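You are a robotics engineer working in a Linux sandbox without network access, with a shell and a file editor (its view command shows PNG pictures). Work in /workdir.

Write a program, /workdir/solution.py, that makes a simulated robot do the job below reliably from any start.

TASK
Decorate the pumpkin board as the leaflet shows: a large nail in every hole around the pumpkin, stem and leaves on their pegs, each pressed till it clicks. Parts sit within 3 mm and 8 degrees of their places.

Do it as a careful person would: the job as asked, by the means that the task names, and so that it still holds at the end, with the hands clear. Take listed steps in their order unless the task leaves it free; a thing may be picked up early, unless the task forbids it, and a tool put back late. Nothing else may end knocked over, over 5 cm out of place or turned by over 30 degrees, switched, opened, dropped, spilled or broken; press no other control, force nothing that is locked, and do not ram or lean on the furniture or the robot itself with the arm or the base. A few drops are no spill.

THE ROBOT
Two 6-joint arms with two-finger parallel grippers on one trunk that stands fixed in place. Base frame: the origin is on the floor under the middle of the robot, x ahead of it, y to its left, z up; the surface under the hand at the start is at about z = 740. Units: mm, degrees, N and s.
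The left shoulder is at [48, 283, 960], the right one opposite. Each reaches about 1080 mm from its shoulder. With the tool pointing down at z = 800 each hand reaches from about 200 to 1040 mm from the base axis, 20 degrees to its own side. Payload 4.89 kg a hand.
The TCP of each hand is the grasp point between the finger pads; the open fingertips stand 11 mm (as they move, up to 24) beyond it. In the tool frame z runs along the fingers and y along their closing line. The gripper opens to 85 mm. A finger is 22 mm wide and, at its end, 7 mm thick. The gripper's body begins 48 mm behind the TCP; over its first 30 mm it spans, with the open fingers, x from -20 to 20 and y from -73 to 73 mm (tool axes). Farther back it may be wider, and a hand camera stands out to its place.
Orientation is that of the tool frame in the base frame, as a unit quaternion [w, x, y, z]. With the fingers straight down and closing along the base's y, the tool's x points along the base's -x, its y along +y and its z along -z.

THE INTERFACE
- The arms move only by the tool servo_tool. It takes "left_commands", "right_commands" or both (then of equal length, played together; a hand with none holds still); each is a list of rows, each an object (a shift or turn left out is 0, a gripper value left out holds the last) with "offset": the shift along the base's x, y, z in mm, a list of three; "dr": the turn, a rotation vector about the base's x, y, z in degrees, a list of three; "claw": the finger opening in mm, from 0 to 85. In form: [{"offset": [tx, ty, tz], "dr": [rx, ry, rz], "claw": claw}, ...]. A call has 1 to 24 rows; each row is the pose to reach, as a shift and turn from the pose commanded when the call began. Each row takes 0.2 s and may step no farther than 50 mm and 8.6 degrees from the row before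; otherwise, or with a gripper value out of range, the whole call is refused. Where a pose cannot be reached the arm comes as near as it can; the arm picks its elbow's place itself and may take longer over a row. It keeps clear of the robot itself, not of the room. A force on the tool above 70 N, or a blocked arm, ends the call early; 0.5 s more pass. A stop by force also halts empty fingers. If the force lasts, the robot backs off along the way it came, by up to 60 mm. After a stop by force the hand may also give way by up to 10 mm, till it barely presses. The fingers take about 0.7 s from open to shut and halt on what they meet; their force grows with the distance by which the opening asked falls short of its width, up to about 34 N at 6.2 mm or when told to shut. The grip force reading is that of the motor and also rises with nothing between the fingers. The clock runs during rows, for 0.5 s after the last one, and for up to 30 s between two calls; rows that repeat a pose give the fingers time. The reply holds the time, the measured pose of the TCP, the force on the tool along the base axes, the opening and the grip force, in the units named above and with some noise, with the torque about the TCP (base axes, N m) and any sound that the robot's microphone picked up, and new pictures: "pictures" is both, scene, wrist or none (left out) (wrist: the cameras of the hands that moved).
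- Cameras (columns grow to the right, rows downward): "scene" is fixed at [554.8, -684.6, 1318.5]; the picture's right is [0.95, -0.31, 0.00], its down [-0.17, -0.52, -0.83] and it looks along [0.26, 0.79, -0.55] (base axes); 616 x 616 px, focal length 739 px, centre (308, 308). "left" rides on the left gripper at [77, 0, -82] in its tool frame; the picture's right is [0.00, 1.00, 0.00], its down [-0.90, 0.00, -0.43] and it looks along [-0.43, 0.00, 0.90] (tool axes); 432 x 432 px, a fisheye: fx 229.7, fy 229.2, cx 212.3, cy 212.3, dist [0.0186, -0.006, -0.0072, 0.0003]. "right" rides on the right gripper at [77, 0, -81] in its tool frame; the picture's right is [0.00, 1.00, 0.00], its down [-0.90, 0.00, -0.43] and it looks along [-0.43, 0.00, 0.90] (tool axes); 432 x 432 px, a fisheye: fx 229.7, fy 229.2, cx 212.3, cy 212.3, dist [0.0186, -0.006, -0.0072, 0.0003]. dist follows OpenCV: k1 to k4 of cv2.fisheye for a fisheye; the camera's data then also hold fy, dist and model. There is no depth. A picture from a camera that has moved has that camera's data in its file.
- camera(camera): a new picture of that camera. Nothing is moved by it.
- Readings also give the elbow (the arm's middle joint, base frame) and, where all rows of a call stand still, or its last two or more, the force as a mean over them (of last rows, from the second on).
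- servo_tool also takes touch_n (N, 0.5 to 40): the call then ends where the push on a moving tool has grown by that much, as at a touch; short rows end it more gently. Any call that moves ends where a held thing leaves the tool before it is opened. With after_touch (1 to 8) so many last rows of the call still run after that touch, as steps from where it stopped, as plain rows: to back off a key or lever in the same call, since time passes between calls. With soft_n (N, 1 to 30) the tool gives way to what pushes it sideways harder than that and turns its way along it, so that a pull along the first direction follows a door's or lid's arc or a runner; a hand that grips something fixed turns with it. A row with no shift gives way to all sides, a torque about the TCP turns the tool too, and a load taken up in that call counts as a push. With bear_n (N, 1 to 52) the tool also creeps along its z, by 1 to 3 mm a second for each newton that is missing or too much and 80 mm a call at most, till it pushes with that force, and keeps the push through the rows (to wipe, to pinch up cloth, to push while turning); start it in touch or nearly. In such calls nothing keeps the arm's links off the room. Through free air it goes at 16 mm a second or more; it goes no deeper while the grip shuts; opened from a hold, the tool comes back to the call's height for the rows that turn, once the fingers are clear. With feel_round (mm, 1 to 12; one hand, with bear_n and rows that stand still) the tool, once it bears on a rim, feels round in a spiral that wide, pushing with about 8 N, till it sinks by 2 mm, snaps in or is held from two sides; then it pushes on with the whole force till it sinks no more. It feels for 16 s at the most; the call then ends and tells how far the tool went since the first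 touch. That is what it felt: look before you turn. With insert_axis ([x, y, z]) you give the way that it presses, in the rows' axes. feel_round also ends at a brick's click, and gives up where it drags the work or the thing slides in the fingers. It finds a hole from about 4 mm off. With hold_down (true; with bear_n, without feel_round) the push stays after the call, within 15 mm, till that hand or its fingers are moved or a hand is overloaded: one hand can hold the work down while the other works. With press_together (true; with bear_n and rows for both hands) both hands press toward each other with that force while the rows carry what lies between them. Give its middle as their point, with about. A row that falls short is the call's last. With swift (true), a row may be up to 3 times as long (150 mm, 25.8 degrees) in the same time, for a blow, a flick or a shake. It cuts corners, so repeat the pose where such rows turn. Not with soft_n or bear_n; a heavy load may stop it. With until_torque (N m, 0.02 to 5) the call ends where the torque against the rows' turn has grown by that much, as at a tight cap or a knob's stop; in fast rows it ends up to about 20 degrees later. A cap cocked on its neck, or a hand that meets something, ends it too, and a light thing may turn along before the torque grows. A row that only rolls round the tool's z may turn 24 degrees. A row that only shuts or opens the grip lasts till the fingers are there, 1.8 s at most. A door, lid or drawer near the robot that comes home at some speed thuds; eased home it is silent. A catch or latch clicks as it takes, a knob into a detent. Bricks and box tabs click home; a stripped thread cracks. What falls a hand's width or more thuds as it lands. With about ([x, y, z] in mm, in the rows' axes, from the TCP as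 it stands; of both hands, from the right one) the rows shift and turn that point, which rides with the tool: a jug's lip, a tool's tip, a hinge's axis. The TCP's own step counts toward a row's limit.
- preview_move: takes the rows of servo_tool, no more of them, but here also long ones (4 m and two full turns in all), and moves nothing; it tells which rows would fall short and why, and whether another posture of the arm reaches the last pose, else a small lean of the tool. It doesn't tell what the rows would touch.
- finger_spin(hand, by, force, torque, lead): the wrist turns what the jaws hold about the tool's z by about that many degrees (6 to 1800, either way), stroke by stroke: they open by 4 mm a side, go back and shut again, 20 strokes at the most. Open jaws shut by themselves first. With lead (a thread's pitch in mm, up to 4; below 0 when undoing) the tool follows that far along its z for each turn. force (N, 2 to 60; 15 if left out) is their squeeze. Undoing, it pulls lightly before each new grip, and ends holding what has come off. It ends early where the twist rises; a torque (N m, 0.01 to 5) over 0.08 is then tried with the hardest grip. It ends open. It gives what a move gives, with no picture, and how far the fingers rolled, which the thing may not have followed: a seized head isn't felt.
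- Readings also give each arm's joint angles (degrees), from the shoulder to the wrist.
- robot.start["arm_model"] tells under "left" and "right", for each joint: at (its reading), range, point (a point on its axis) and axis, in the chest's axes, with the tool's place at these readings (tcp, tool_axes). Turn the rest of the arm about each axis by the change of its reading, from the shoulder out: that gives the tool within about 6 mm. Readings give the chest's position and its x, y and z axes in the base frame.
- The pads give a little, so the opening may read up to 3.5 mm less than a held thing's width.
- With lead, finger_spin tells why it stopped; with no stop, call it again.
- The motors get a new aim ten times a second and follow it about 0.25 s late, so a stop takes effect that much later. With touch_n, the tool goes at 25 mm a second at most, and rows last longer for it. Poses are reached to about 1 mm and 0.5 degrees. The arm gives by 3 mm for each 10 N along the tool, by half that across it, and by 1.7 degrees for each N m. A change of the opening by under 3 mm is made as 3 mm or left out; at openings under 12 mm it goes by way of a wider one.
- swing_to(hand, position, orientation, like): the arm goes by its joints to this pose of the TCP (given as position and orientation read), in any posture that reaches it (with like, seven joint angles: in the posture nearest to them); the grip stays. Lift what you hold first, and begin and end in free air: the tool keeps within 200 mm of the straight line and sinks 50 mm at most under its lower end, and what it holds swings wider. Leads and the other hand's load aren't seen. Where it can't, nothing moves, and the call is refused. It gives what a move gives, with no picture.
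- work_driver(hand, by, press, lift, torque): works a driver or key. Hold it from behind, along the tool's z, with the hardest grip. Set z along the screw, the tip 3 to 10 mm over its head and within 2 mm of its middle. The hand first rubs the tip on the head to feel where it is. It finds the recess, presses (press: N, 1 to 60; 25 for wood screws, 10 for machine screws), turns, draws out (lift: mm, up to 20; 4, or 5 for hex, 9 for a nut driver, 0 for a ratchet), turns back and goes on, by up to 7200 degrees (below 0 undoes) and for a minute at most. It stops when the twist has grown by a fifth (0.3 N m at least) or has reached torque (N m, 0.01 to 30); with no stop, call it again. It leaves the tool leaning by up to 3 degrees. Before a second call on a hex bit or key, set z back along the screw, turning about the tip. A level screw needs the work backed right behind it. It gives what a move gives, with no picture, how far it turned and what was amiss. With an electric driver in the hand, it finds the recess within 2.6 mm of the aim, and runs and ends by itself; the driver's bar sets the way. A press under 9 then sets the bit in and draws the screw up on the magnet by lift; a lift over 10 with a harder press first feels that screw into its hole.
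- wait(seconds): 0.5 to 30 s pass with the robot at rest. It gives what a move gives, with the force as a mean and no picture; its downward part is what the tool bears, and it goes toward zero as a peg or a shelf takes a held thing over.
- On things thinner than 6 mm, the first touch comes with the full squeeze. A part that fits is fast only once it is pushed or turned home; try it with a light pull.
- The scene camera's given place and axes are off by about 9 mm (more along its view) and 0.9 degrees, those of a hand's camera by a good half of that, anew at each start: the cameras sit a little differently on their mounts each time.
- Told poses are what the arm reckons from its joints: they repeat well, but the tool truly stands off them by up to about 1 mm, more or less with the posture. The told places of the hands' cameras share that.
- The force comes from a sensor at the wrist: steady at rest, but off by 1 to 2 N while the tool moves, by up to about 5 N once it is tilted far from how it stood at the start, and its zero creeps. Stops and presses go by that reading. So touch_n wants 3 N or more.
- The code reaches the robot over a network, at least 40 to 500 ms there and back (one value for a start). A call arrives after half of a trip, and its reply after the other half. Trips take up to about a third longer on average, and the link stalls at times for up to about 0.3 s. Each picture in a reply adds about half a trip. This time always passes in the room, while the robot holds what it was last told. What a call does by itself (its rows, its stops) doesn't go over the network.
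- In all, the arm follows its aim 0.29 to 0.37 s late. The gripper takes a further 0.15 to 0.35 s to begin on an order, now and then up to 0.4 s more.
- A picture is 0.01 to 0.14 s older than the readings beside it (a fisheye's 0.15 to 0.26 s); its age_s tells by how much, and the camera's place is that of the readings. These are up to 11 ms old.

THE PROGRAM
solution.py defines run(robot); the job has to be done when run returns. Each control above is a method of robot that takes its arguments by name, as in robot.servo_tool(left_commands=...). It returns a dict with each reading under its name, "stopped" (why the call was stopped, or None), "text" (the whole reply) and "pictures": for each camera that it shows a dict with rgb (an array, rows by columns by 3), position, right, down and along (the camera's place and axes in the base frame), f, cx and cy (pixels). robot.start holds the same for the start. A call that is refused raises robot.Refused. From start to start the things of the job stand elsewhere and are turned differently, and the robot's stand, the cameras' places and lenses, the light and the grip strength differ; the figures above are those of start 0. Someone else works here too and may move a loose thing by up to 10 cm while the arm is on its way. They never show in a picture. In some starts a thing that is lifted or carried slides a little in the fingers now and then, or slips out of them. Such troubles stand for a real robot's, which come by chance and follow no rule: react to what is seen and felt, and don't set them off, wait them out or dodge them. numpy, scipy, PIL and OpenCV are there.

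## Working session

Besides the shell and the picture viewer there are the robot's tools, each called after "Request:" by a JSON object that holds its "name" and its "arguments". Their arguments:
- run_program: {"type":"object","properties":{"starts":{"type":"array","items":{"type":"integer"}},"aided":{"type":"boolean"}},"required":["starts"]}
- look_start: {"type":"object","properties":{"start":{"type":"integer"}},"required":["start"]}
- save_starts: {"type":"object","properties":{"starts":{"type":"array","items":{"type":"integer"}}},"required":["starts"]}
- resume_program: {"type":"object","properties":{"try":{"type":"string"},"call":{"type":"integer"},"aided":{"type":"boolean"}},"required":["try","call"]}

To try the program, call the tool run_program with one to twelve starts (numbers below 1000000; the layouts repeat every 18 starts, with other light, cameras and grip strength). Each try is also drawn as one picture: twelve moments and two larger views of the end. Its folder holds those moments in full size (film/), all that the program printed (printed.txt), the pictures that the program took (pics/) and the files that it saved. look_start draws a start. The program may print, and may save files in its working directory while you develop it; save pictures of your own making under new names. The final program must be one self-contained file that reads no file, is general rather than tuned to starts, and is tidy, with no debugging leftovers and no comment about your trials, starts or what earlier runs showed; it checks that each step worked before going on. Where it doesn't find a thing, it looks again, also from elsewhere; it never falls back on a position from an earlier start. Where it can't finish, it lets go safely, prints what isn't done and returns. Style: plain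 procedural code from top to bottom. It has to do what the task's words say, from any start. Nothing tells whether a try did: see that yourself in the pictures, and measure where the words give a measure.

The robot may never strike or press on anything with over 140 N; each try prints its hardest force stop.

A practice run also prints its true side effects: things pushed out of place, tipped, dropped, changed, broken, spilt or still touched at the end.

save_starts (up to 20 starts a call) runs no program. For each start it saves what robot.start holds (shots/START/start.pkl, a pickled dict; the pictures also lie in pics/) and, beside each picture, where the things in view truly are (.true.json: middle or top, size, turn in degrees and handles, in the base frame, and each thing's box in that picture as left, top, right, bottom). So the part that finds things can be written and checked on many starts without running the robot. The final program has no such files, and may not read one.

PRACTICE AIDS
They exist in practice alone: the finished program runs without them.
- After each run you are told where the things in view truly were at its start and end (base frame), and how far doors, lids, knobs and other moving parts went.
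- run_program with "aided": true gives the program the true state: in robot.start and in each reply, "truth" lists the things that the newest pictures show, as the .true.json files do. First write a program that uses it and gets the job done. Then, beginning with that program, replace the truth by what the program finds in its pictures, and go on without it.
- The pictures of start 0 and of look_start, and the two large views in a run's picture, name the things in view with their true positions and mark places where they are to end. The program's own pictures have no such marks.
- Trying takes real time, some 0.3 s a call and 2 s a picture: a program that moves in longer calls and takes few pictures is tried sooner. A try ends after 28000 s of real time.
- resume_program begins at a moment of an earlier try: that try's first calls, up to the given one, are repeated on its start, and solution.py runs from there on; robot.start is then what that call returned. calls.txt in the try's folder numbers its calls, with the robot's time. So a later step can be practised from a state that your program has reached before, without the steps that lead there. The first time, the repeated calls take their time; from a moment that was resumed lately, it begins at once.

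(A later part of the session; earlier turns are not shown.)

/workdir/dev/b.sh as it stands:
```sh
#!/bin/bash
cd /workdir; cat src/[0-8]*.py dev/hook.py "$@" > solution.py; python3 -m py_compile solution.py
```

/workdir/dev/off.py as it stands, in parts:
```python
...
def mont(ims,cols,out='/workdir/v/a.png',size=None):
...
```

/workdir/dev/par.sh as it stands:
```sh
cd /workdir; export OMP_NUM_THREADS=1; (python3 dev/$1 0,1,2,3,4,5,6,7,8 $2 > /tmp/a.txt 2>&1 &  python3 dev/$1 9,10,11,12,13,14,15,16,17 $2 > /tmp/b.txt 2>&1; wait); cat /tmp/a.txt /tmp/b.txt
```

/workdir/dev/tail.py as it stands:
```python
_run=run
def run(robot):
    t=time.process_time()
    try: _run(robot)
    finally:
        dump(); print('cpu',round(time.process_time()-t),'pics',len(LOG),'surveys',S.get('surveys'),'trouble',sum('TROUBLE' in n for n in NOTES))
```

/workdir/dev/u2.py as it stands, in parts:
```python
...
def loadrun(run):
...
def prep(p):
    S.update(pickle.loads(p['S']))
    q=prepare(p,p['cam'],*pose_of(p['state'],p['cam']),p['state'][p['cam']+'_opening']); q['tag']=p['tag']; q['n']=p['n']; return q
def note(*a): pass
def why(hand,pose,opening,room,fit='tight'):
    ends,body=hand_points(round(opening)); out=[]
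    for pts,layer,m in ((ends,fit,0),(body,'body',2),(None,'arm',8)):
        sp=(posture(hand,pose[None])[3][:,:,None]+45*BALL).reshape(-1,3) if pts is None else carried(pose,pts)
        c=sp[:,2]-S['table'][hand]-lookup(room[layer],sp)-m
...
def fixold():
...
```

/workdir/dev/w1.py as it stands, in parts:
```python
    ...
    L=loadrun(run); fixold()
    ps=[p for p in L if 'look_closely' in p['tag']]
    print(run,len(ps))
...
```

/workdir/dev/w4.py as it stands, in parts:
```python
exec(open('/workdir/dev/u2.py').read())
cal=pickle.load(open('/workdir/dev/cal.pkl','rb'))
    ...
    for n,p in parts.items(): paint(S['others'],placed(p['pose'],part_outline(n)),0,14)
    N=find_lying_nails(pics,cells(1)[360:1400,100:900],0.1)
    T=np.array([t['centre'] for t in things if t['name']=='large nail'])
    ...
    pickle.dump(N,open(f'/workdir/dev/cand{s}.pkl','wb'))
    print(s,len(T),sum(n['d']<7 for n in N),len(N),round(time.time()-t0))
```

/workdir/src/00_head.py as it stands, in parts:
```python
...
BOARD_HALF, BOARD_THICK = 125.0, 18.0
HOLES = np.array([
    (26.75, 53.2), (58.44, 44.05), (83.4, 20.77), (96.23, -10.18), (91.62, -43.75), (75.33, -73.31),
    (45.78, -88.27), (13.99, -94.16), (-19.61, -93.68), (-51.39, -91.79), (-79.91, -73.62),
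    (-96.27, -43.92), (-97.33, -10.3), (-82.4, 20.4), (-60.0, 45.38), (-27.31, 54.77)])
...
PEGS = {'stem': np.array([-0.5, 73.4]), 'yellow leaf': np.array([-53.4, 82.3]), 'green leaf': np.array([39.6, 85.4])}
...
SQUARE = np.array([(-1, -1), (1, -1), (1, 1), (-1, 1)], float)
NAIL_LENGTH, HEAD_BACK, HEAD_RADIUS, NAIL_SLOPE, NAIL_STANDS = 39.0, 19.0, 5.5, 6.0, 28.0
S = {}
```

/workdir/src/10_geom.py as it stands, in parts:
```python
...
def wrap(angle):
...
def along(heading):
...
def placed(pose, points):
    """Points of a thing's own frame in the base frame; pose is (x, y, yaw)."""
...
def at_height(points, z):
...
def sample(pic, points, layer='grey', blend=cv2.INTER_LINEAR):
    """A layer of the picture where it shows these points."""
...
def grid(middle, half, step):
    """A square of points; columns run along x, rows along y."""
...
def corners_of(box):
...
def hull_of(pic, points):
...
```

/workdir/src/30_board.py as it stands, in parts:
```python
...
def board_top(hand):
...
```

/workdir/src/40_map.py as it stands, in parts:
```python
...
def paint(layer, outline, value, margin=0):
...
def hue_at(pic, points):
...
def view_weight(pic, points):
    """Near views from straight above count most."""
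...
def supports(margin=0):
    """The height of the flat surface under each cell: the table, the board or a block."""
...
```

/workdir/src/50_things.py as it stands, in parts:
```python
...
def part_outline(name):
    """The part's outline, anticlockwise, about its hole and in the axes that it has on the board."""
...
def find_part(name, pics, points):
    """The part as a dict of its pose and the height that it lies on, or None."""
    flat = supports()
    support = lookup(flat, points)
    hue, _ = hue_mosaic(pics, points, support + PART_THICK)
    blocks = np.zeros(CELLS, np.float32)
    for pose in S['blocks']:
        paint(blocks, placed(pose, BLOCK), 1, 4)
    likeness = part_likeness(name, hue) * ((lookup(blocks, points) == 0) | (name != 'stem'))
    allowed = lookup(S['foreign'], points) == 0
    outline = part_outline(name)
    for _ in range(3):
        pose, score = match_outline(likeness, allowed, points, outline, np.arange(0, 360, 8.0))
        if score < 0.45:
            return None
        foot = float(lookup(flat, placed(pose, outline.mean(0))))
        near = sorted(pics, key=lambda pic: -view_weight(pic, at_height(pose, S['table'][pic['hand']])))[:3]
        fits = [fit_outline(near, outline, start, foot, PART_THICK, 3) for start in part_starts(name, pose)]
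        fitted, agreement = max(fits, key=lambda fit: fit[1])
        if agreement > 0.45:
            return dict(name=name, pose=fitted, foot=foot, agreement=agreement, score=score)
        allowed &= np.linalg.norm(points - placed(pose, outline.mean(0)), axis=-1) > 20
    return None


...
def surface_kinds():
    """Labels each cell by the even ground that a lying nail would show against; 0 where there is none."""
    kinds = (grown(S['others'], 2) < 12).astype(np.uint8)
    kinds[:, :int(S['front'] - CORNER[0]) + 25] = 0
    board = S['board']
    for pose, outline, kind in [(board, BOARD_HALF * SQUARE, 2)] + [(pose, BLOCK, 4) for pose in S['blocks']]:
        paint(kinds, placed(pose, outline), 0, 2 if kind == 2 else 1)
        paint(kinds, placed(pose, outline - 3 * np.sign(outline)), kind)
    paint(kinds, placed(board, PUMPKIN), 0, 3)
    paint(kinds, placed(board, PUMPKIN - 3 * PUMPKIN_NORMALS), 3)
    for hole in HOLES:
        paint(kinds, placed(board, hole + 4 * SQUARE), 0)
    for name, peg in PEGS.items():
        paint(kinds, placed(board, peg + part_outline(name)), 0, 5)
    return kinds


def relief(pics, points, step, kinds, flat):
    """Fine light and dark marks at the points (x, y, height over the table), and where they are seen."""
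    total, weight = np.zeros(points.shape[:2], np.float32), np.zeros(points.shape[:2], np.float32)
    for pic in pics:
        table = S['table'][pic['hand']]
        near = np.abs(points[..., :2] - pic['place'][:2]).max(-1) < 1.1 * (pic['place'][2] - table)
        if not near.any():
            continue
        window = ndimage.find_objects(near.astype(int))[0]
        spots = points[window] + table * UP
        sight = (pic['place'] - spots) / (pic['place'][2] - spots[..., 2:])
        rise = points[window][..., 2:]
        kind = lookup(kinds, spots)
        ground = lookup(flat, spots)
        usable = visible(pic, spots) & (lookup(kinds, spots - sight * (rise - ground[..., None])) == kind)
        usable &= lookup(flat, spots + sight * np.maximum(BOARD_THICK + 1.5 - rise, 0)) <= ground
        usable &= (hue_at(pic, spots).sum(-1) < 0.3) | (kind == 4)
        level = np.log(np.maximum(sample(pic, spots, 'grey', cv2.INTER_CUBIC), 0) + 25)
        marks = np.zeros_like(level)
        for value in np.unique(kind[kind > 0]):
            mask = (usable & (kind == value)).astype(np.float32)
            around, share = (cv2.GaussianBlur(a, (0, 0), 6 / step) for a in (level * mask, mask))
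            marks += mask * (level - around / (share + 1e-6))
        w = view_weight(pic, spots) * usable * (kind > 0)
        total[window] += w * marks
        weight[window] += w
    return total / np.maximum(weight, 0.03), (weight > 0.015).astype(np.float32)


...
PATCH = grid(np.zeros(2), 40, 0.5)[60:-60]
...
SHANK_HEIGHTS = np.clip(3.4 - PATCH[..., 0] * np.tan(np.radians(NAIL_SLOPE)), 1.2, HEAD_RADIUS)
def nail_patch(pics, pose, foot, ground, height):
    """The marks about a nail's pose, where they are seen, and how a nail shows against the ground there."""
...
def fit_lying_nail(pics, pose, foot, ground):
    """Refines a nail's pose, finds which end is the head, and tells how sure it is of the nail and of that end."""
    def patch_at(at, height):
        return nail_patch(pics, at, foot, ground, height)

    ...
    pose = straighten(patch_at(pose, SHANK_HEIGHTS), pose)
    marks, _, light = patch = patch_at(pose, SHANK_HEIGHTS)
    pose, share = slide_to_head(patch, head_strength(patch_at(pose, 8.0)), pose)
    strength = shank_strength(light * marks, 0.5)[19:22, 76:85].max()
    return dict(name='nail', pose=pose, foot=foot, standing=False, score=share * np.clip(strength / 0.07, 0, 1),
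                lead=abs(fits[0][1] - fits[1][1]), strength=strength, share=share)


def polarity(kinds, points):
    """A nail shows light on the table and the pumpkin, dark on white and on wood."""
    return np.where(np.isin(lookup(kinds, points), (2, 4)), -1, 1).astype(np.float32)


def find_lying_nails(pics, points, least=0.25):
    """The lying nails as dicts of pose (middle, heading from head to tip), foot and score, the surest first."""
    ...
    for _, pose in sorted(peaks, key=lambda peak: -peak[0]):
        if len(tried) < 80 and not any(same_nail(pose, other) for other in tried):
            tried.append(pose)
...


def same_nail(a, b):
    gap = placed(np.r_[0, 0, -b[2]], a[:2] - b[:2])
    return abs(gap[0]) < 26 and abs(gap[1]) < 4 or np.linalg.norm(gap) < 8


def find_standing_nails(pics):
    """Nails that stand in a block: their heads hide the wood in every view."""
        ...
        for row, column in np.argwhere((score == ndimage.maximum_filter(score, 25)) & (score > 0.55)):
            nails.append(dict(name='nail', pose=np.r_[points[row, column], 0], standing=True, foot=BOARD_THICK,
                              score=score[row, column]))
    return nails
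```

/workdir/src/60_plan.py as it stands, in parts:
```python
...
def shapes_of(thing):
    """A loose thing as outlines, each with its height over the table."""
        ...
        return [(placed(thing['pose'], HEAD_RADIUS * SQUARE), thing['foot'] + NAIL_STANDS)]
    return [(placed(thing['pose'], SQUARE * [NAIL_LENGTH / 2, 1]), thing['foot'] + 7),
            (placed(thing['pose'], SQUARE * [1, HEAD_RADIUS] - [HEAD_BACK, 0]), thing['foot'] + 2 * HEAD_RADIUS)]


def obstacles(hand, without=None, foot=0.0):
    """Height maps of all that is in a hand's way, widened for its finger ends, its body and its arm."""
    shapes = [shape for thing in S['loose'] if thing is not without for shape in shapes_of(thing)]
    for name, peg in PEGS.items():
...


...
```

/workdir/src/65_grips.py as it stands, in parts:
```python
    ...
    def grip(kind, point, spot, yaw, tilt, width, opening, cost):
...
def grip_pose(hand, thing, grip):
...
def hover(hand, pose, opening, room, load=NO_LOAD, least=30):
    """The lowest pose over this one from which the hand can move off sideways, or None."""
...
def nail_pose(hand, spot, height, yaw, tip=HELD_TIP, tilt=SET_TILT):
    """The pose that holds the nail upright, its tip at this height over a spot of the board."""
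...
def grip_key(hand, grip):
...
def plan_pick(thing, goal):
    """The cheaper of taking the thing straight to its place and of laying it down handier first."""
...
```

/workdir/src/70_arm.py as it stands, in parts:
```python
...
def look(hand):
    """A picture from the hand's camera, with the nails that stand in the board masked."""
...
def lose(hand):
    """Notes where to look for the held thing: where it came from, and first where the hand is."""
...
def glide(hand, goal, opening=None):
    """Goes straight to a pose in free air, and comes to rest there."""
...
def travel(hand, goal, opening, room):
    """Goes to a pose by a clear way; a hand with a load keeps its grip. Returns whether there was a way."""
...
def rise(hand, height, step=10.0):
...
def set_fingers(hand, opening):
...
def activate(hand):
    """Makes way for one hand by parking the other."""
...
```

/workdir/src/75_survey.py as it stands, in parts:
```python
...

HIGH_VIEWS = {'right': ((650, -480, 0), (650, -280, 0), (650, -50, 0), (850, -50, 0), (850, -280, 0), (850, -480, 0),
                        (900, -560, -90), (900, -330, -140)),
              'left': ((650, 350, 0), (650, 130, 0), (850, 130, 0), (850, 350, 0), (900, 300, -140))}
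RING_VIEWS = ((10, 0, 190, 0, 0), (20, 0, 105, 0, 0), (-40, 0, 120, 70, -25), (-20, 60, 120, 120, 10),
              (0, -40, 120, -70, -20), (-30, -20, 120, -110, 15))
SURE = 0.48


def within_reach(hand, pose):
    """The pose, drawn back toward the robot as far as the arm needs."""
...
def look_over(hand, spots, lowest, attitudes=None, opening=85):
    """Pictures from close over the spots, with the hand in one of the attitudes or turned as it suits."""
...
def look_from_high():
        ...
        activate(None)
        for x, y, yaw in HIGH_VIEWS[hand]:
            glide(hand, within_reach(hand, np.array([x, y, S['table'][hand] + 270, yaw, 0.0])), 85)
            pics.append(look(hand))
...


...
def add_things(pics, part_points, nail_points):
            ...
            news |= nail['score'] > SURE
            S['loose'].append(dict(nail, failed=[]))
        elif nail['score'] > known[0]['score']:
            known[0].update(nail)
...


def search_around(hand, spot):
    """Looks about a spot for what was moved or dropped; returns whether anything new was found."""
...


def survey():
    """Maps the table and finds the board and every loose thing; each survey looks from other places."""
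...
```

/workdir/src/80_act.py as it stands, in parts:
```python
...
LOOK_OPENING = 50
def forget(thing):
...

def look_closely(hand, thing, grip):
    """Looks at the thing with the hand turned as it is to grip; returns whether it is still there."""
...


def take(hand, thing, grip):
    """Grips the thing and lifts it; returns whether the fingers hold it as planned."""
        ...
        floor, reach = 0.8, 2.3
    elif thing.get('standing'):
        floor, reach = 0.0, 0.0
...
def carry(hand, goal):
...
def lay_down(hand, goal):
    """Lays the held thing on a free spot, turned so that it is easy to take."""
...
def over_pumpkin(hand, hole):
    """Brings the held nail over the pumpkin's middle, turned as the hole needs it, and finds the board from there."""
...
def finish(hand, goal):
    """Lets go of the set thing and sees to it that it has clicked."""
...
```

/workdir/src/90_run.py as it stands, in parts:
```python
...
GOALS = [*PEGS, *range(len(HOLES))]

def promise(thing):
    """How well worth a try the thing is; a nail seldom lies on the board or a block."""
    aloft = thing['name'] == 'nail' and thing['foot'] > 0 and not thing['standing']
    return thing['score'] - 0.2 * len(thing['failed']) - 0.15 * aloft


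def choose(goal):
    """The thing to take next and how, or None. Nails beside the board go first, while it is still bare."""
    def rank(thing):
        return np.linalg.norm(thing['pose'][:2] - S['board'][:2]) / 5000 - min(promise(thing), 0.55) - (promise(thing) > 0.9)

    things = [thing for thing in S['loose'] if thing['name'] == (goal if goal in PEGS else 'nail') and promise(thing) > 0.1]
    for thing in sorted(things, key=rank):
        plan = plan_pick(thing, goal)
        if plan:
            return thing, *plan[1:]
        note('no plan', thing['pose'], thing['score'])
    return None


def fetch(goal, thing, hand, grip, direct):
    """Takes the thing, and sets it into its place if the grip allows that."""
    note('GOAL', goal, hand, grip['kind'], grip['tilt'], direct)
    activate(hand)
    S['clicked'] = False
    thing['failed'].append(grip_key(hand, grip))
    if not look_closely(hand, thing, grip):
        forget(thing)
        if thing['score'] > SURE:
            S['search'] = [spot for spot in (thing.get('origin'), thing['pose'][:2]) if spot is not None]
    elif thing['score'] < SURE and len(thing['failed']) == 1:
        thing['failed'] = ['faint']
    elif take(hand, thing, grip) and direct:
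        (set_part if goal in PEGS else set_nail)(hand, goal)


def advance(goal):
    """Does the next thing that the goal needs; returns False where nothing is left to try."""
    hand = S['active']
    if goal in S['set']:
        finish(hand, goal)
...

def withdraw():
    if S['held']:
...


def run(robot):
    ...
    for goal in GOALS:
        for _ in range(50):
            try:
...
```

View /workdir/v/a.png

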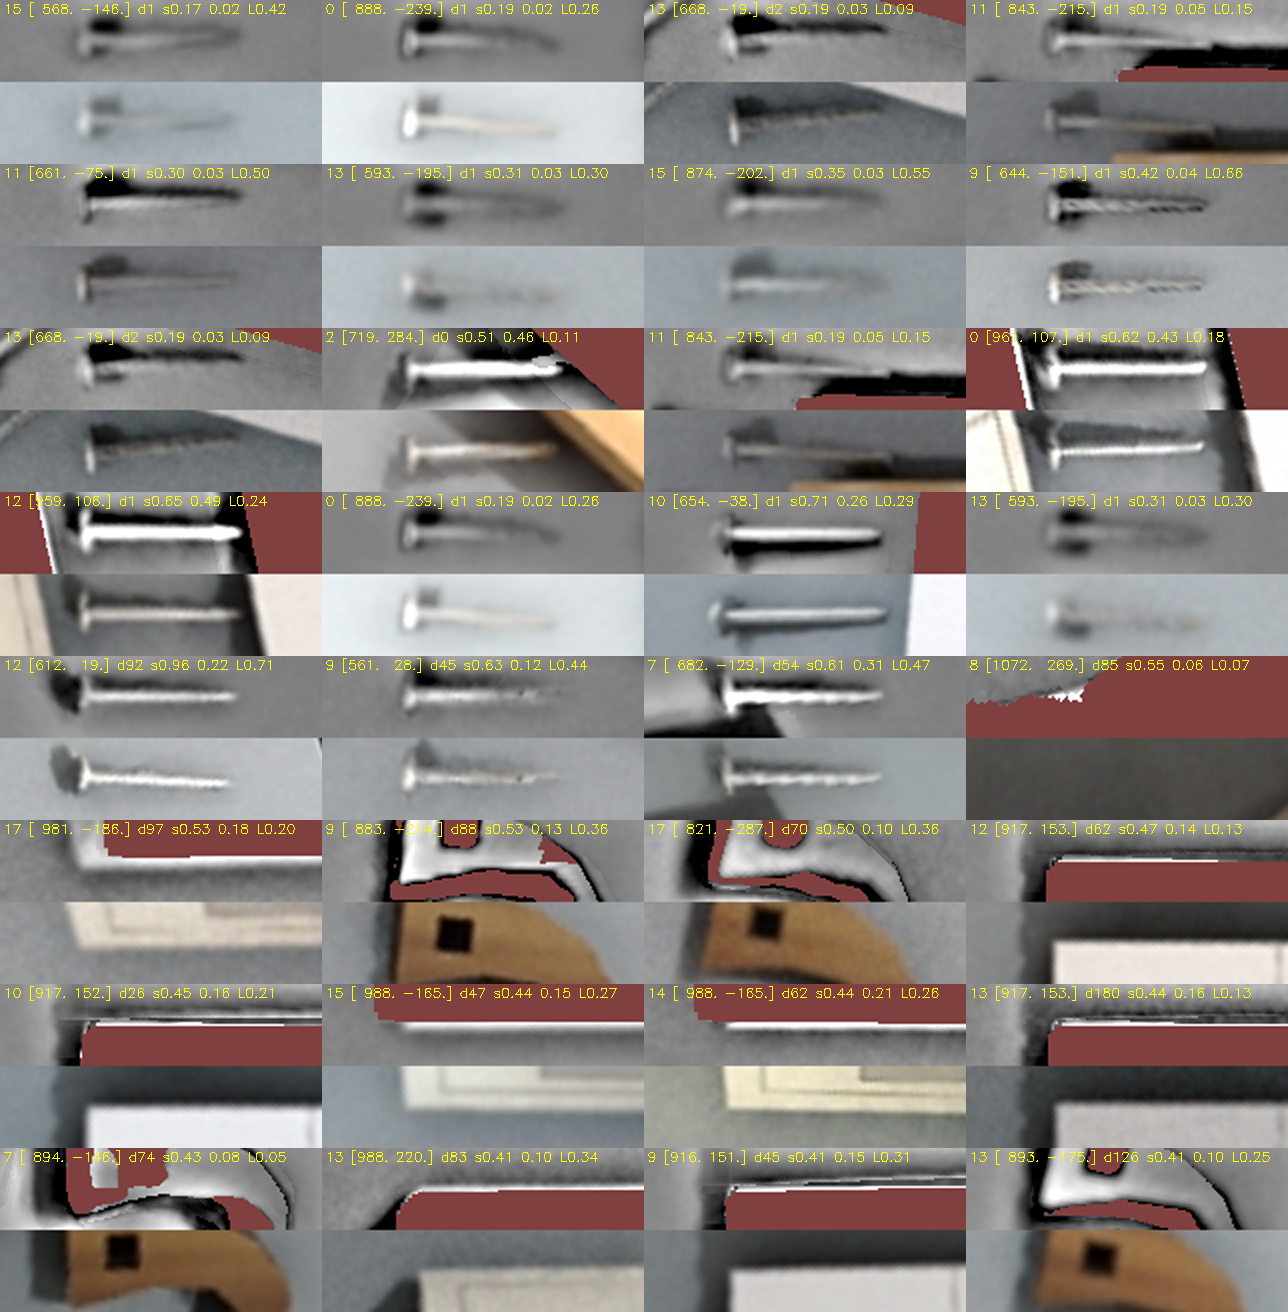

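```bash
cd /workdir; python3 - <<'E'
p='src/50_things.py'; s=open(p).read()
s=s.replace('''    marks, _, light = patch = patch_at(pose, SHANK_HEIGHTS)
''','''    marks, seen, light = patch = patch_at(pose, SHANK_HEIGHTS)
''')
s=s.replace('''    return dict(name='nail', pose=pose, foot=foot, standing=False, score=share * np.clip(strength / 0.07, 0, 1),
                lead=abs(fits[0][1] - fits[1][1]), strength=strength, share=share)
''','''    flanked = min(seen[14:18, 46:90].mean(), seen[23:27, 46:90].mean())
    score = share * np.clip(strength / (0.07 if foot else 0.04), 0, 1) * min(0.3 + 1.5 * flanked, 1)
    return dict(name='nail', pose=pose, foot=foot, standing=False, score=score, lead=abs(fits[0][1] - fits[1][1]), strength=strength, share=share)
''')
s=s.replace('''        paint(kinds, placed(board, peg + part_outline(name)), 0, 5)
''','''        paint(kinds, placed(board, peg + part_outline(name)), 0, 5)
    for part in S['loose']:
        if part['name'] in PEGS:
            paint(kinds, placed(part['pose'], part_outline(part['name'])), 0, 2)
''')
open(p,'w').write(s)
p='dev/w4.py'; s=open(p).read()
s=s.replace("    N=find_l","    S['loose']=list(parts.values())\n    N=find_l")
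s=s.replace("    print(s,","    print([t.round().tolist() for t in T if min(np.linalg.norm(t[:2]-n['pose'][:2]) for n in N)>7],s,")
open(p,'w').write(s)
E
bash dev/par.sh w4.py | tr '\n' ';'; python3 dev/w6.py
```

```text
[] 0 16 16 32 29;[] 1 16 16 41 29;[] 2 16 16 29 27;[] 3 16 16 31 27;[] 4 16 16 43 25;[] 5 16 16 31 25;[] 6 16 16 36 28;[] 7 15 15 37 28;[] 8 16 16 36 28;[] 9 15 15 36 32;[] 10 16 16 28 32;[] 11 16 16 37 29;[[720.0, 248.0, 767.0]] 12 15 14 30 30;[] 13 16 16 40 27;[] 14 16 16 33 30;[[772.0, 205.0, 766.0]] 15 16 15 30 32;[] 16 16 16 33 30;[] 17 15 15 34 33;score pos [0.119, 0.319, 0.545, 0.579, 0.653, 0.751, 0.841] neg [0.155, 0.202, 0.255, 0.303, 0.557] 282 335
share pos [0.277, 0.518, 0.573, 0.621, 0.663, 0.754, 0.841] neg [0.219, 0.296, 0.406, 0.45, 0.605] 282 335
strength pos [0.008, 0.025, 0.046, 0.064, 0.093, 0.148, 0.214] neg [0.04, 0.051, 0.072, 0.1, 0.175] 282 335
lead pos [0.087, 0.173, 0.306, 0.322, 0.369, 0.42, 0.51] neg [0.072, 0.15, 0.269, 0.31, 0.467] 282 335
d [0.82 1.45 1.91 2.03]
```

View /workdir/v/a.png

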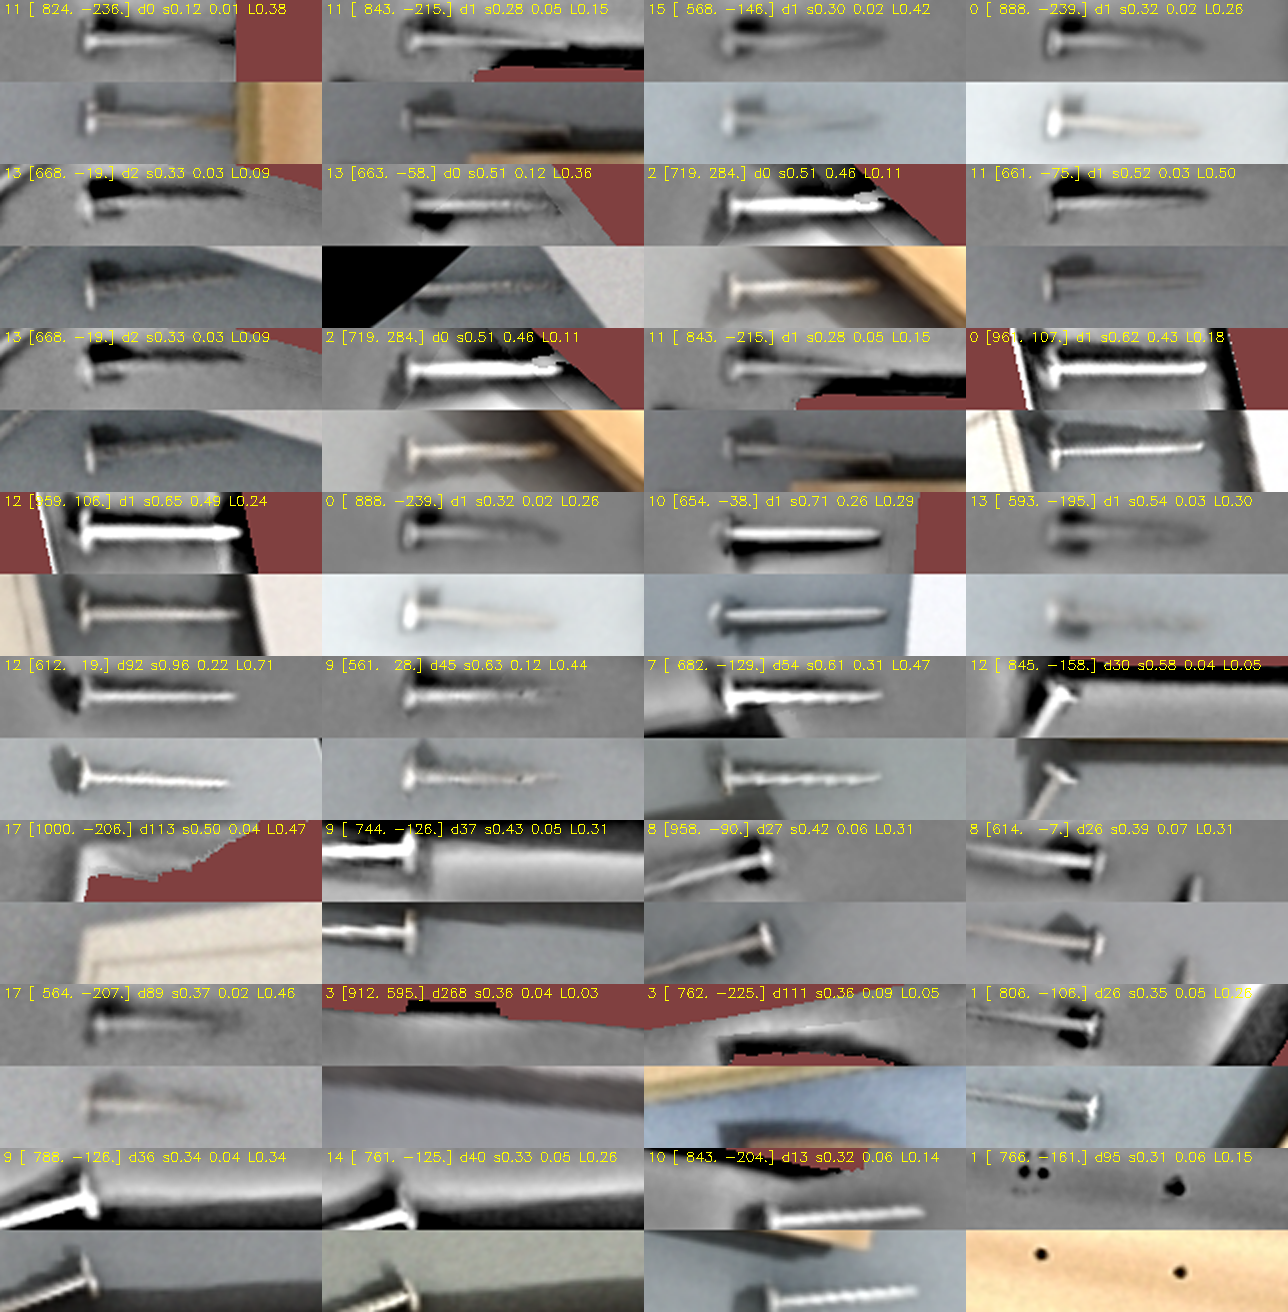

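```bash
cd /workdir; python3 - <<'E'
import re
for s in (0,1,3,4,5,6):
    out=[];hand=None;n=0
    for l in open(f'runs/014_start{s}/notes.txt'):
        w=l.split()
        if w[2]=='GOAL': hand='R' if 'right' in l else 'L'
        if w[2]=='nail': n=0; yaw=float(w[5]); drop=float(w[7])
        if w[2]=='probe': n+=1; off=re.search(r'\((.*?)\)',l).group(1)
        if w[2]=='pushed' and l.count('[')==2 and 'probe' in prev:
            xy=re.search(r'\[(.*?)\]',l).group(1).split()
            out.append(f"{hand}{n}:y{yaw:.0f},d{drop:.1f}({float(xy[0]):.1f},{float(xy[1]):.1f})")
        if w[2]!='TEXT': prev=l
    print(s,*out)
E
```

```text
0 L1:y-20,d-1.1(-0.1,0.0) L3:y-20,d-1.2(0.8,-0.1) L1:y-20,d-0.1(-0.1,-0.1) R3:y20,d0.2(0.5,-0.1) L1:y-30,d2.0(0.1,0.1) R1:y20,d0.4(-0.7,0.0) R1:y20,d-0.1(-0.3,0.4) R3:y20,d-0.3(0.6,-0.0) L1:y-20,d-1.4(-0.2,0.4) L1:y-20,d-0.7(0.4,-0.0) L3:y-20,d-0.9(0.9,0.4) L1:y-40,d-0.8(-0.4,0.3) L1:y-70,d-1.9(-0.5,0.6) L1:y50,d-1.2(0.2,-0.1) R1:y30,d0.7(0.2,0.3)
1 L1:y-30,d-0.9(0.5,-0.6) L1:y-30,d0.1(0.7,-0.8) L1:y-30,d1.0(0.7,-0.5) R1:y30,d-0.1(0.6,-0.5) L1:y-20,d0.3(0.4,-0.9) L1:y-20,d-0.1(0.3,-0.9) L1:y-50,d-0.4(0.4,-0.0) R1:y80,d0.7(-0.3,-0.7) L1:y-80,d-0.4(0.5,0.8) L1:y-80,d-0.4(0.5,0.4) R1:y30,d-0.8(0.5,-0.7) R1:y30,d-0.3(0.5,-0.5) R1:y40,d-0.6(0.7,-0.4) R1:y20,d-0.5(0.8,-0.5) L1:y-30,d-0.1(0.8,-0.6) L1:y-60,d0.5(1.2,-0.5)
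3 L1:y-30,d-0.1(1.0,-0.1) L1:y-30,d-0.4(0.7,0.1) L1:y-30,d-0.2(0.5,0.2) L1:y-20,d-0.5(0.5,0.5) L1:y-20,d-0.2(0.7,0.4) R1:y-10,d0.1(0.2,0.8) R1:y120,d0.3(0.5,-0.7) L1:y-60,d0.7(0.7,0.2) R1:y70,d0.7(0.9,-0.2) R1:y70,d0.1(1.0,-0.2) L2:y40,d1.1(-0.2,-1.2) L2:y10,d0.9(-0.3,-0.4) L4:y-10,d0.7(0.1,-1.2) L4:y-30,d1.4(0.9,-1.6)
4 L4:y-20,d-1.4(0.1,-0.8) L4:y-20,d-0.3(-0.1,-0.7) L1:y-20,d-0.1(0.4,-0.8) L1:y-30,d-0.2(0.3,-0.2) L1:y-30,d-1.1(0.7,-0.4) R2:y20,d-0.1(-0.4,0.6) R1:y20,d-0.0(0.2,0.4) R4:y20,d0.3(-0.5,-0.8) R1:y10,d-0.2(0.1,0.6) R4:y10,d0.3(0.4,-0.1) L4:y-20,d0.1(-0.4,-1.0) L7:y-40,d0.5(0.8,-0.8) L1:y-70,d0.1(1.3,0.3) L2:y50,d-1.9(-0.8,-0.3) L4:y30,d0.5(-0.3,-1.1) L4:y0,d-0.1(0.2,-1.4)
5 L1:y-20,d0.3(0.4,0.2) L3:y-20,d0.6(1.0,0.1) L4:y-20,d0.4(-0.1,-0.3) L1:y-50,d0.3(-0.1,0.5) L1:y-80,d0.6(0.2,0.4) R1:y40,d1.0(0.4,0.4) R1:y30,d1.4(0.3,0.8) R1:y20,d1.9(0.2,0.3) L1:y-20,d0.5(0.3,0.2) L1:y-20,d0.5(0.4,-0.1) L4:y-20,d-0.5(-0.2,-0.6) L4:y-30,d-0.3(0.1,-0.4) L1:y-30,d0.3(0.4,0.2) R1:y20,d1.3(0.0,0.7) R1:y20,d1.5(0.1,-0.1)
6 L1:y-20,d-0.8(0.7,0.3) L1:y-20,d-0.8(0.5,-0.1) L1:y-20,d-0.7(0.6,-0.3) L1:y-20,d-0.6(0.4,0.1) L1:y-20,d-0.9(0.2,-0.0) L1:y-20,d-0.7(0.2,0.3) L1:y-20,d-1.2(0.2,-0.1) L1:y-20,d-0.6(0.7,0.2) L1:y-20,d-0.7(0.3,0.6) L1:y-10,d-0.8(0.4,0.4) R1:y-10,d0.6(0.0,0.6) L1:y-40,d-0.2(-0.0,0.6) L1:y-70,d-0.4(-0.0,0.2) L1:y50,d-0.1(-0.1,-0.4) L2:y30,d0.2(-0.6,-0.3) L1:y0,d0.2(0.4,0.2)
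```

```bash
cd /workdir; python3 - <<'E'
p='src/50_things.py'; s=open(p).read()
s=s.replace("score = share * np.clip(strength / (0.07 if foot else 0.04), 0, 1) * min(0.3 + 1.5 * flanked, 1)","score = share * np.clip(strength / 0.08 if foot else 0.4 + strength / 0.08, 0, 1) * min(0.3 + 1.5 * flanked, 1)")
s=s.replace('''    return abs(gap[0]) < 26 and abs(gap[1]) < 4 or np.linalg.norm(gap) < 8
''','''    heads = placed(a, [-HEAD_BACK, 0]) - placed(b, [-HEAD_BACK, 0])
    return abs(gap[0]) < 26 and abs(gap[1]) < 4 or np.linalg.norm(gap) < 8 or np.linalg.norm(heads) < 7
''')
s=s.replace("if len(tried) < 80 and not any(same_nail(pose, other) for other in tried):","if len(tried) < 80 and not any(same_streak(pose, other) for other in tried):")
s=s.replace('''def same_nail(a, b):
    gap = placed(np.r_[0, 0, -b[2]], a[:2] - b[:2])
    heads = placed(a, [-HEAD_BACK, 0]) - placed(b, [-HEAD_BACK, 0])
    return abs(gap[0]) < 26 and abs(gap[1]) < 4 or np.linalg.norm(gap) < 8 or np.linalg.norm(heads) < 7
''','''def same_streak(a, b):
    gap = placed(np.r_[0, 0, -b[2]], a[:2] - b[:2])
    return abs(gap[0]) < 26 and abs(gap[1]) < 4 or np.linalg.norm(gap) < 8


def same_nail(a, b):
    return same_streak(a, b) or np.linalg.norm(placed(a, [-HEAD_BACK, 0]) - placed(b, [-HEAD_BACK, 0])) < 7
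''')
open(p,'w').write(s)
p='dev/u2.py'; s=open(p).read()
s=s.replace("q['n']=p['n']; return q","""q['n']=p['n']
    for hole in set(S['set']) - set(PEGS):
        foot = np.r_[placed(S['board'], HOLES[hole]), board_top(q['hand'])]
        for box in ((-2.5, 2.5, -2.5, 2.5, 0, NAIL_STANDS), (-6, 6, -6, 6, NAIL_STANDS - 2, NAIL_STANDS + 1)):
            cv2.fillConvexPoly(q['clear'], hull_of(q, foot + corners_of(box)), 0)
    return q""")
open(p,'w').write(s)
E
cat > dev/w7.py <<'E'
exec(open('/workdir/dev/u2.py').read())
import itertools
out=[]
for run in sys.argv[1:]:
    L=loadrun(run); fixold()
    groups=[list(g) for k,g in itertools.groupby(L,key=lambda p:'search' if 'search_around' in p['tag'] else 'close' if 'look_closely' in p['tag'] else '') if k]
    for g in groups:
        size=5 if 'search' in g[0]['tag'] else 2
        for i in range(0,len(g),size):
            pics=[prep(p) for p in g[i:i+size]]
            c=pics[0]['place'][:2]
            if np.abs(c-S['board'][:2]).max()>200: continue
            ground=surface_kinds(),supports(1)
            for n in find_lying_nails(pics,grid(c,160 if size==5 else 60,1.0),0.25):
                if n['foot']>0:
                    near=sorted(pics,key=lambda pic:-view_weight(pic,at_height(n['pose'],740)))
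                    n['P']=nail_patch(near,n['pose'],n['foot'],ground,SHANK_HEIGHTS)[:2]; n['s']=f"{run[-1]}:{pics[0]['n']}x{size}"
                    n['rgb']=sample(near[0],at_height(placed(n['pose'],PATCH),740+n['foot']+4),'rgb',cv2.INTER_CUBIC); out.append(n)
print(len(out))
ims=[]
for n in sorted(out,key=lambda n:-n['score'])[:32]:
    m,w=n['P']; a=np.dstack([128+m*400]*3)*np.where(w[...,None]>0,1,[1,.5,.5])
    im=cv2.resize(np.vstack([a,n['rgb']]).clip(0,255).astype(np.uint8),None,fx=2.0,fy=2.0,interpolation=cv2.INTER_CUBIC)
    cv2.putText(im,f"{n['s']} {n['pose'][:2].round()} s{n['score']:.2f} {n['strength']:.2f} L{n['lead']:.2f}",(3,13),0,0.45,(255,255,0),1); ims.append(im)
mont(ims,4)
E
time python3 dev/w7.py 014_start0 014_start3 014_start5
```

```text
76
real	4m24.938s
user	4m21.559s
sys	0m1.078s
```

View /workdir/v/a.png

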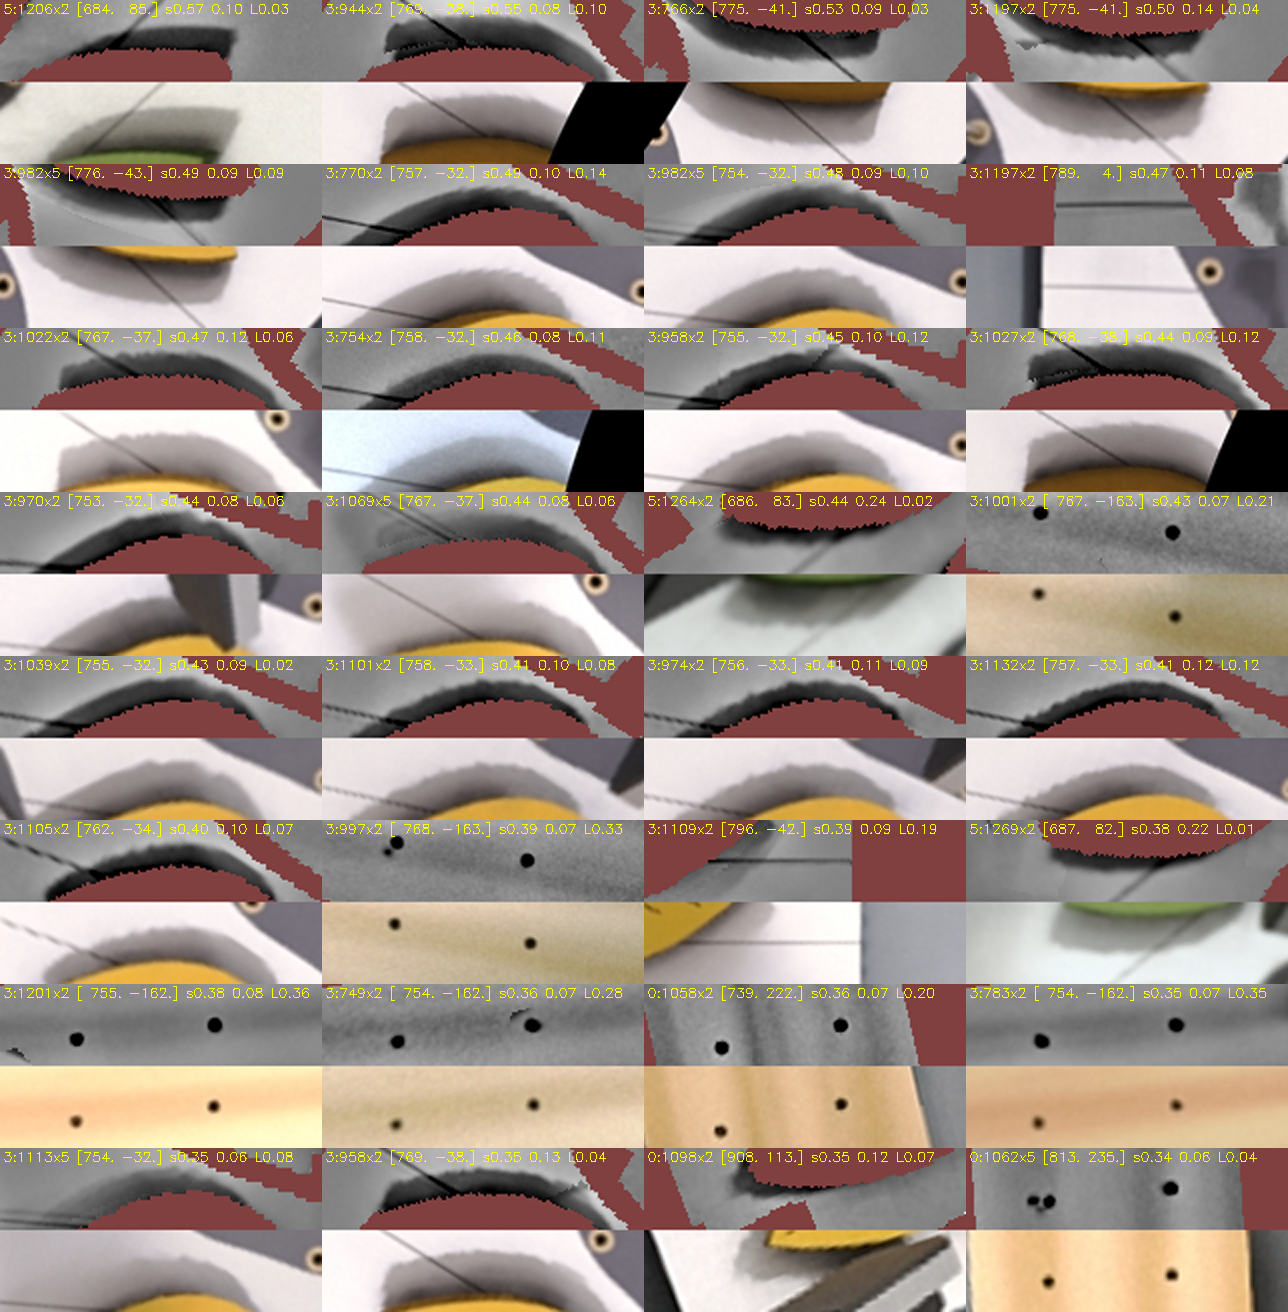

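```bash
cd /workdir; python3 - <<'E'
p='src/50_things.py'; s=open(p).read()
s=s.replace('''        usable &= (hue_at(pic, spots).sum(-1) < 0.3) | (kind == 4)
        level = np.log(np.maximum(sample(pic, spots, 'grey', cv2.INTER_CUBIC), 0) + 25)
''','''        warmth = hue_at(pic, spots).sum(-1)
        usable &= (warmth < 0.3) | (kind == 4)
        level = np.where(kind == 4, warmth, np.log(np.maximum(sample(pic, spots, 'grey', cv2.INTER_CUBIC), 0) + 25))
''')
a=s.index("    score = share * np.clip("); b=s.index("def polarity(")
s=s[:a]+'''    lead = abs(fits[0][1] - fits[1][1])
    plainness = min(strength / 0.08, 1) * min(0.5 + 2 * lead, 1) if foot else min(0.4 + strength / 0.08, 1)
    score = share * plainness * min(0.3 + 1.5 * flanked, 1)
    return dict(name='nail', pose=pose, foot=foot, standing=False, score=score, lead=lead)


'''+s[b:]
s=s.replace('''            nails.append(dict(name='nail', pose=np.r_[points[row, column], 0], standing=True, foot=BOARD_THICK,
                              score=score[row, column]))''','''            nails.append(dict(name='nail', pose=np.r_[points[row, column], 0], foot=BOARD_THICK, standing=True,
                              score=score[row, column], lead=1.0))''')
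s=s.replace("return dict(name=name, pose=fitted, foot=foot, agreement=agreement, score=score)","return dict(name=name, pose=fitted, foot=foot, standing=False, score=1.0, lead=1.0)")
s=s.replace('''"""A nail shows light on the table and the pumpkin, dark on white and on wood."""''','''"""A nail shows light on the table and the pumpkin, dark on white and pale on wood."""''')
open(p,'w').write(s)

p='src/60_plan.py'; s=open(p).read()
s=s.replace('''    return [(placed(thing['pose'], SQUARE * [NAIL_LENGTH / 2, 1]), thing['foot'] + 7),
            (placed(thing['pose'], SQUARE * [1, HEAD_RADIUS] - [HEAD_BACK, 0]), thing['foot'] + 2 * HEAD_RADIUS)]
''','''    boxes = ((0, NAIL_LENGTH / 2, 1, 4.0), (-6, 13, 1, 5.4), (-12, 7, 1, 7.0), (-HEAD_BACK, 1, HEAD_RADIUS, 2 * HEAD_RADIUS))
    return [(placed(thing['pose'], SQUARE * [length, width] + [x, 0]), thing['foot'] + top) for x, length, width, top in boxes]
''')
s=s.replace("shapes = [shape for thing in S['loose'] if thing is not without for shape in shapes_of(thing)]","shapes = [shape for thing in S['loose'] if thing is not without and thing['score'] > SURE for shape in shapes_of(thing)]")
open(p,'w').write(s)

p='src/00_head.py'; s=open(p).read()
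s=s.replace('''
S = {}''','''
SURE = 0.5  # The score from which on something seen is taken for real.
S = {}  # All that is known of the robot, the table and the job so far.''')
open(p,'w').write(s)

p='src/75_survey.py'; s=open(p).read()
s=s.replace("SURE = 0.48\n","")
a=s.index("HIGH_VIEWS ="); b=s.index("RING_VIEWS")
s=s[:a]+'''HIGH_VIEWS = {'right': ((650, -50, 270, 0), (650, -280, 270, 0), (650, -480, 270, 0), (560, -520, 420, 0),
                        (700, -680, 420, 0), (760, -480, 420, 0), (720, -300, 420, 0), (850, -50, 270, 0),
                        (850, -280, 270, 0), (850, -480, 270, 0), (900, -560, 270, -90), (900, -330, 270, -140)),
              'left': ((650, 350, 270, 0), (650, 130, 270, 0), (850, 130, 270, 0), (850, 350, 270, 0), (900, 300, 270, -140))}
'''+s[b:]
s=s.replace('''        for x, y, yaw in HIGH_VIEWS[hand]:
            glide(hand, within_reach(hand, np.array([x, y, S['table'][hand] + 270, yaw, 0.0])), 85)''','''        for x, y, height, yaw in HIGH_VIEWS[hand]:
            glide(hand, within_reach(hand, np.array([x, y, S['table'][hand] + height, yaw, 0.0])), 85)''')
s=s.replace("S['loose'].append(dict(nail, failed=[]))\n        elif","S['loose'].append(dict(nail, failed=[]))\n        elif")
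open(p,'w').write(s)

p='src/80_act.py'; s=open(p).read()
a=s.index("def look_closely("); b=s.index("def take(")
s=s[:a]+'''def middle_of(thing):
    return shapes_of(thing)[0][0].mean(0)


def find_again(thing, pics):
    """The thing as the pictures show it at or near its old place, or None."""
    middle = middle_of(thing)
    if thing['name'] != 'nail':
        return find_part(thing['name'], pics, grid(middle, 80, 2.0))
    found = find_standing_nails(pics) if thing['standing'] else find_lying_nails(pics, grid(middle, 50, 1.0), 0.3)
    others = [other for other in S['loose'] if other is not thing and other['name'] == 'nail' and other['score'] > SURE]
    found = [nail for nail in found if np.linalg.norm(nail['pose'][:2] - middle) < 35
             and not any(same_nail(nail['pose'], other['pose']) for other in others)]
    return max(found, key=lambda nail: nail['score'] + 0.2 * same_nail(nail['pose'], thing['pose']), default=None)


def examine(hand, thing, pics):
    """Updates the thing from the pictures, and from views all round it where they leave a doubt; forgets it if it is gone."""
    found = find_again(thing, pics) if pics else None
    if not (found and found['score'] > SURE and found['lead'] > 0.25 and abs(wrap(found['pose'][2] - thing['pose'][2])) < 90):
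        note('doubt', found and (found['pose'], round(float(found['score']), 2), round(float(found['lead']), 2)))
        pics = pics + look_over(hand, [middle_of(thing) + 30 * along(bearing) for bearing in (0, 120, 240)], 115)
        found = find_again(thing, pics) if pics else None
    note('look', thing['name'], thing['pose'], thing['score'], '->', found and (found['pose'], round(float(found['score']), 2), round(float(found['lead']), 2)))
    if found:
        thing.update(found, examined=True)
    else:
        forget(thing)
        if thing['score'] > SURE:
            S['search'] = [spot for spot in (thing.get('origin'), thing['pose'][:2]) if spot is not None]
    return bool(found)


def look_before_grip(hand, thing, grip):
    """Pictures of the thing with the hand turned as it is to grip."""
    room, pose = obstacles(hand), grip_pose(hand, thing, grip)
    opening = max(LOOK_OPENING, grip['opening'] + 8)
    pics = look_over(hand, [middle_of(thing)], 125, [(*pose[3:], 0)], opening) or look_over(hand, [middle_of(thing)], 125)
    for width in (opening, grip['opening']):
        over = hover(hand, pose, width, room)
        if over is not None and travel(hand, over, width, room):
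            return pics + [look(hand)]
    return pics


'''+s[b:]
s=s.replace("    elif thing.get('standing'):","    elif thing['standing']:")
open(p,'w').write(s)

p='src/90_run.py'; s=open(p).read()
a=s.index("def promise("); b=s.index("def withdraw(")
s=s[:a]+'''def promise(thing):
    return thing['score'] - 0.2 * len(thing['failed'])


def things_for(goal):
    return [thing for thing in S['loose'] if thing['name'] == (goal if goal in PEGS else 'nail')]


def choose(goal, least):
    """The thing to take next and how, or None. Nails beside the board go first, while it is still bare."""
    def rank(thing):
        handy = 'origin' in thing and not thing['failed']
        return np.linalg.norm(thing['pose'][:2] - S['board'][:2]) / 5000 + 0.2 * len(thing['failed']) - min(thing['score'], SURE) - handy

    for thing in sorted(things_for(goal), key=rank):
        if thing['score'] > least and len(thing['failed']) < 10 * thing['score'] - 2:
            plan = plan_pick(thing, goal)
            if plan:
                return thing, *plan[1:]
            note('no plan', thing['pose'], thing['score'])
    return None


def fetch(goal, thing, hand, grip, direct):
    """Takes the thing, and sets it into its place if the grip allows that."""
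    note('GOAL', goal, hand, grip['kind'], grip['tilt'], direct)
    S['clicked'] = False
    thing['failed'].append(grip_key(hand, grip))
    if examine(hand, thing, look_before_grip(hand, thing, grip)) and take(hand, thing, grip) and direct:
        (set_part if goal in PEGS else set_nail)(hand, goal)


def check_on(things):
    thing = max(things, key=lambda thing: thing['score'])
    thing['examined'] = True
    examine('left' if thing['pose'][1] > 0 else 'right', thing, [])


def advance(goal):
    """Does the next thing that the goal needs; returns False where nothing is left to try."""
    hand, things = S['active'], things_for(goal)
    unchecked = [thing for thing in things if not thing.get('examined')]
    doubtful = [thing for thing in unchecked if thing['score'] <= SURE]
    if goal in S['set']:
        finish(hand, goal)
    elif S['held']:
        lay_down(hand, goal)
    elif S['search']:
        note('search', S['search'][-1])
        if search_around(hand, S['search'].pop()):
            S['search'] = []
    elif doubtful and sum(thing['score'] > SURE for thing in things) < len(GOALS) - len(S['set']):
        check_on(doubtful)
    elif choice := choose(goal, SURE):
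        fetch(goal, *choice)
    elif unchecked:
        check_on(unchecked)
    elif choice := choose(goal, 0.3):
        fetch(goal, *choice)
    elif S['surveys'] < 5:
        survey()
    else:
        return False
    return True


'''+s[b:]
s=s.replace("for _ in range(50):","for _ in range(80):")
open(p,'w').write(s)
E
sed -i 's/def promise(thing):/XXPROMISE/' src/90_run.py; python3 - <<'E'
p='/workdir/src/90_run.py'; s=open(p).read()
a=s.index('XXPROMISE'); b=s.index('def things_for')
open(p,'w').write(s[:a]+s[b:])
E
grep -n "agreement\]\|'agreement'\|promise\|look_closely" src/*.py
```

```text
(no output)
```

```bash
cd /workdir; python3 - <<'E'
p='src/90_run.py'; s=open(p).read()
s=s.replace("""    S['clicked'] = False
    thing['failed']""","""    activate(hand)
    S['clicked'] = False
    thing['failed']""")
open(p,'w').write(s)
E
cat > dev/tail_drop.py <<'E'
_set_nail=set_nail
RNG=None
DROPPED=[]
def set_nail(hand,hole):
    global RNG
    if RNG is None: RNG=np.random.default_rng(int(abs(S['robot'].start['left_position'][0])*10))
    if hole in (2,5,8,11,14) and hole not in DROPPED:
        DROPPED.append(hole)
        middle,yaw=over_pumpkin(hand,hole)
        kind=RNG.choice(['hole','hole','any','any','block'])
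        if kind=='hole': spot,h=placed(S['board'],HOLES[hole])+5*along(RNG.uniform(0,360)),6
        elif kind=='any': spot,h=placed(S['board'],RNG.uniform(-115,115,2)),38
        else: spot,h=placed(S['blocks'][RNG.integers(len(S['blocks']))],RNG.uniform(-1,1,2)*[55,18]),12
        try: carry(hand,nail_pose(hand,spot,h,yaw))
        except RuntimeError: kind='middle'
        set_fingers(hand,20); note('FORCED DROP',kind,spot); lose(hand); rise(hand,25)
        raise RuntimeError('forced')
    _set_nail(hand,hole)
E
bash dev/b.sh src/90_run.py dev/tail_drop.py dev/tail.py
```

```text
(no output)
```

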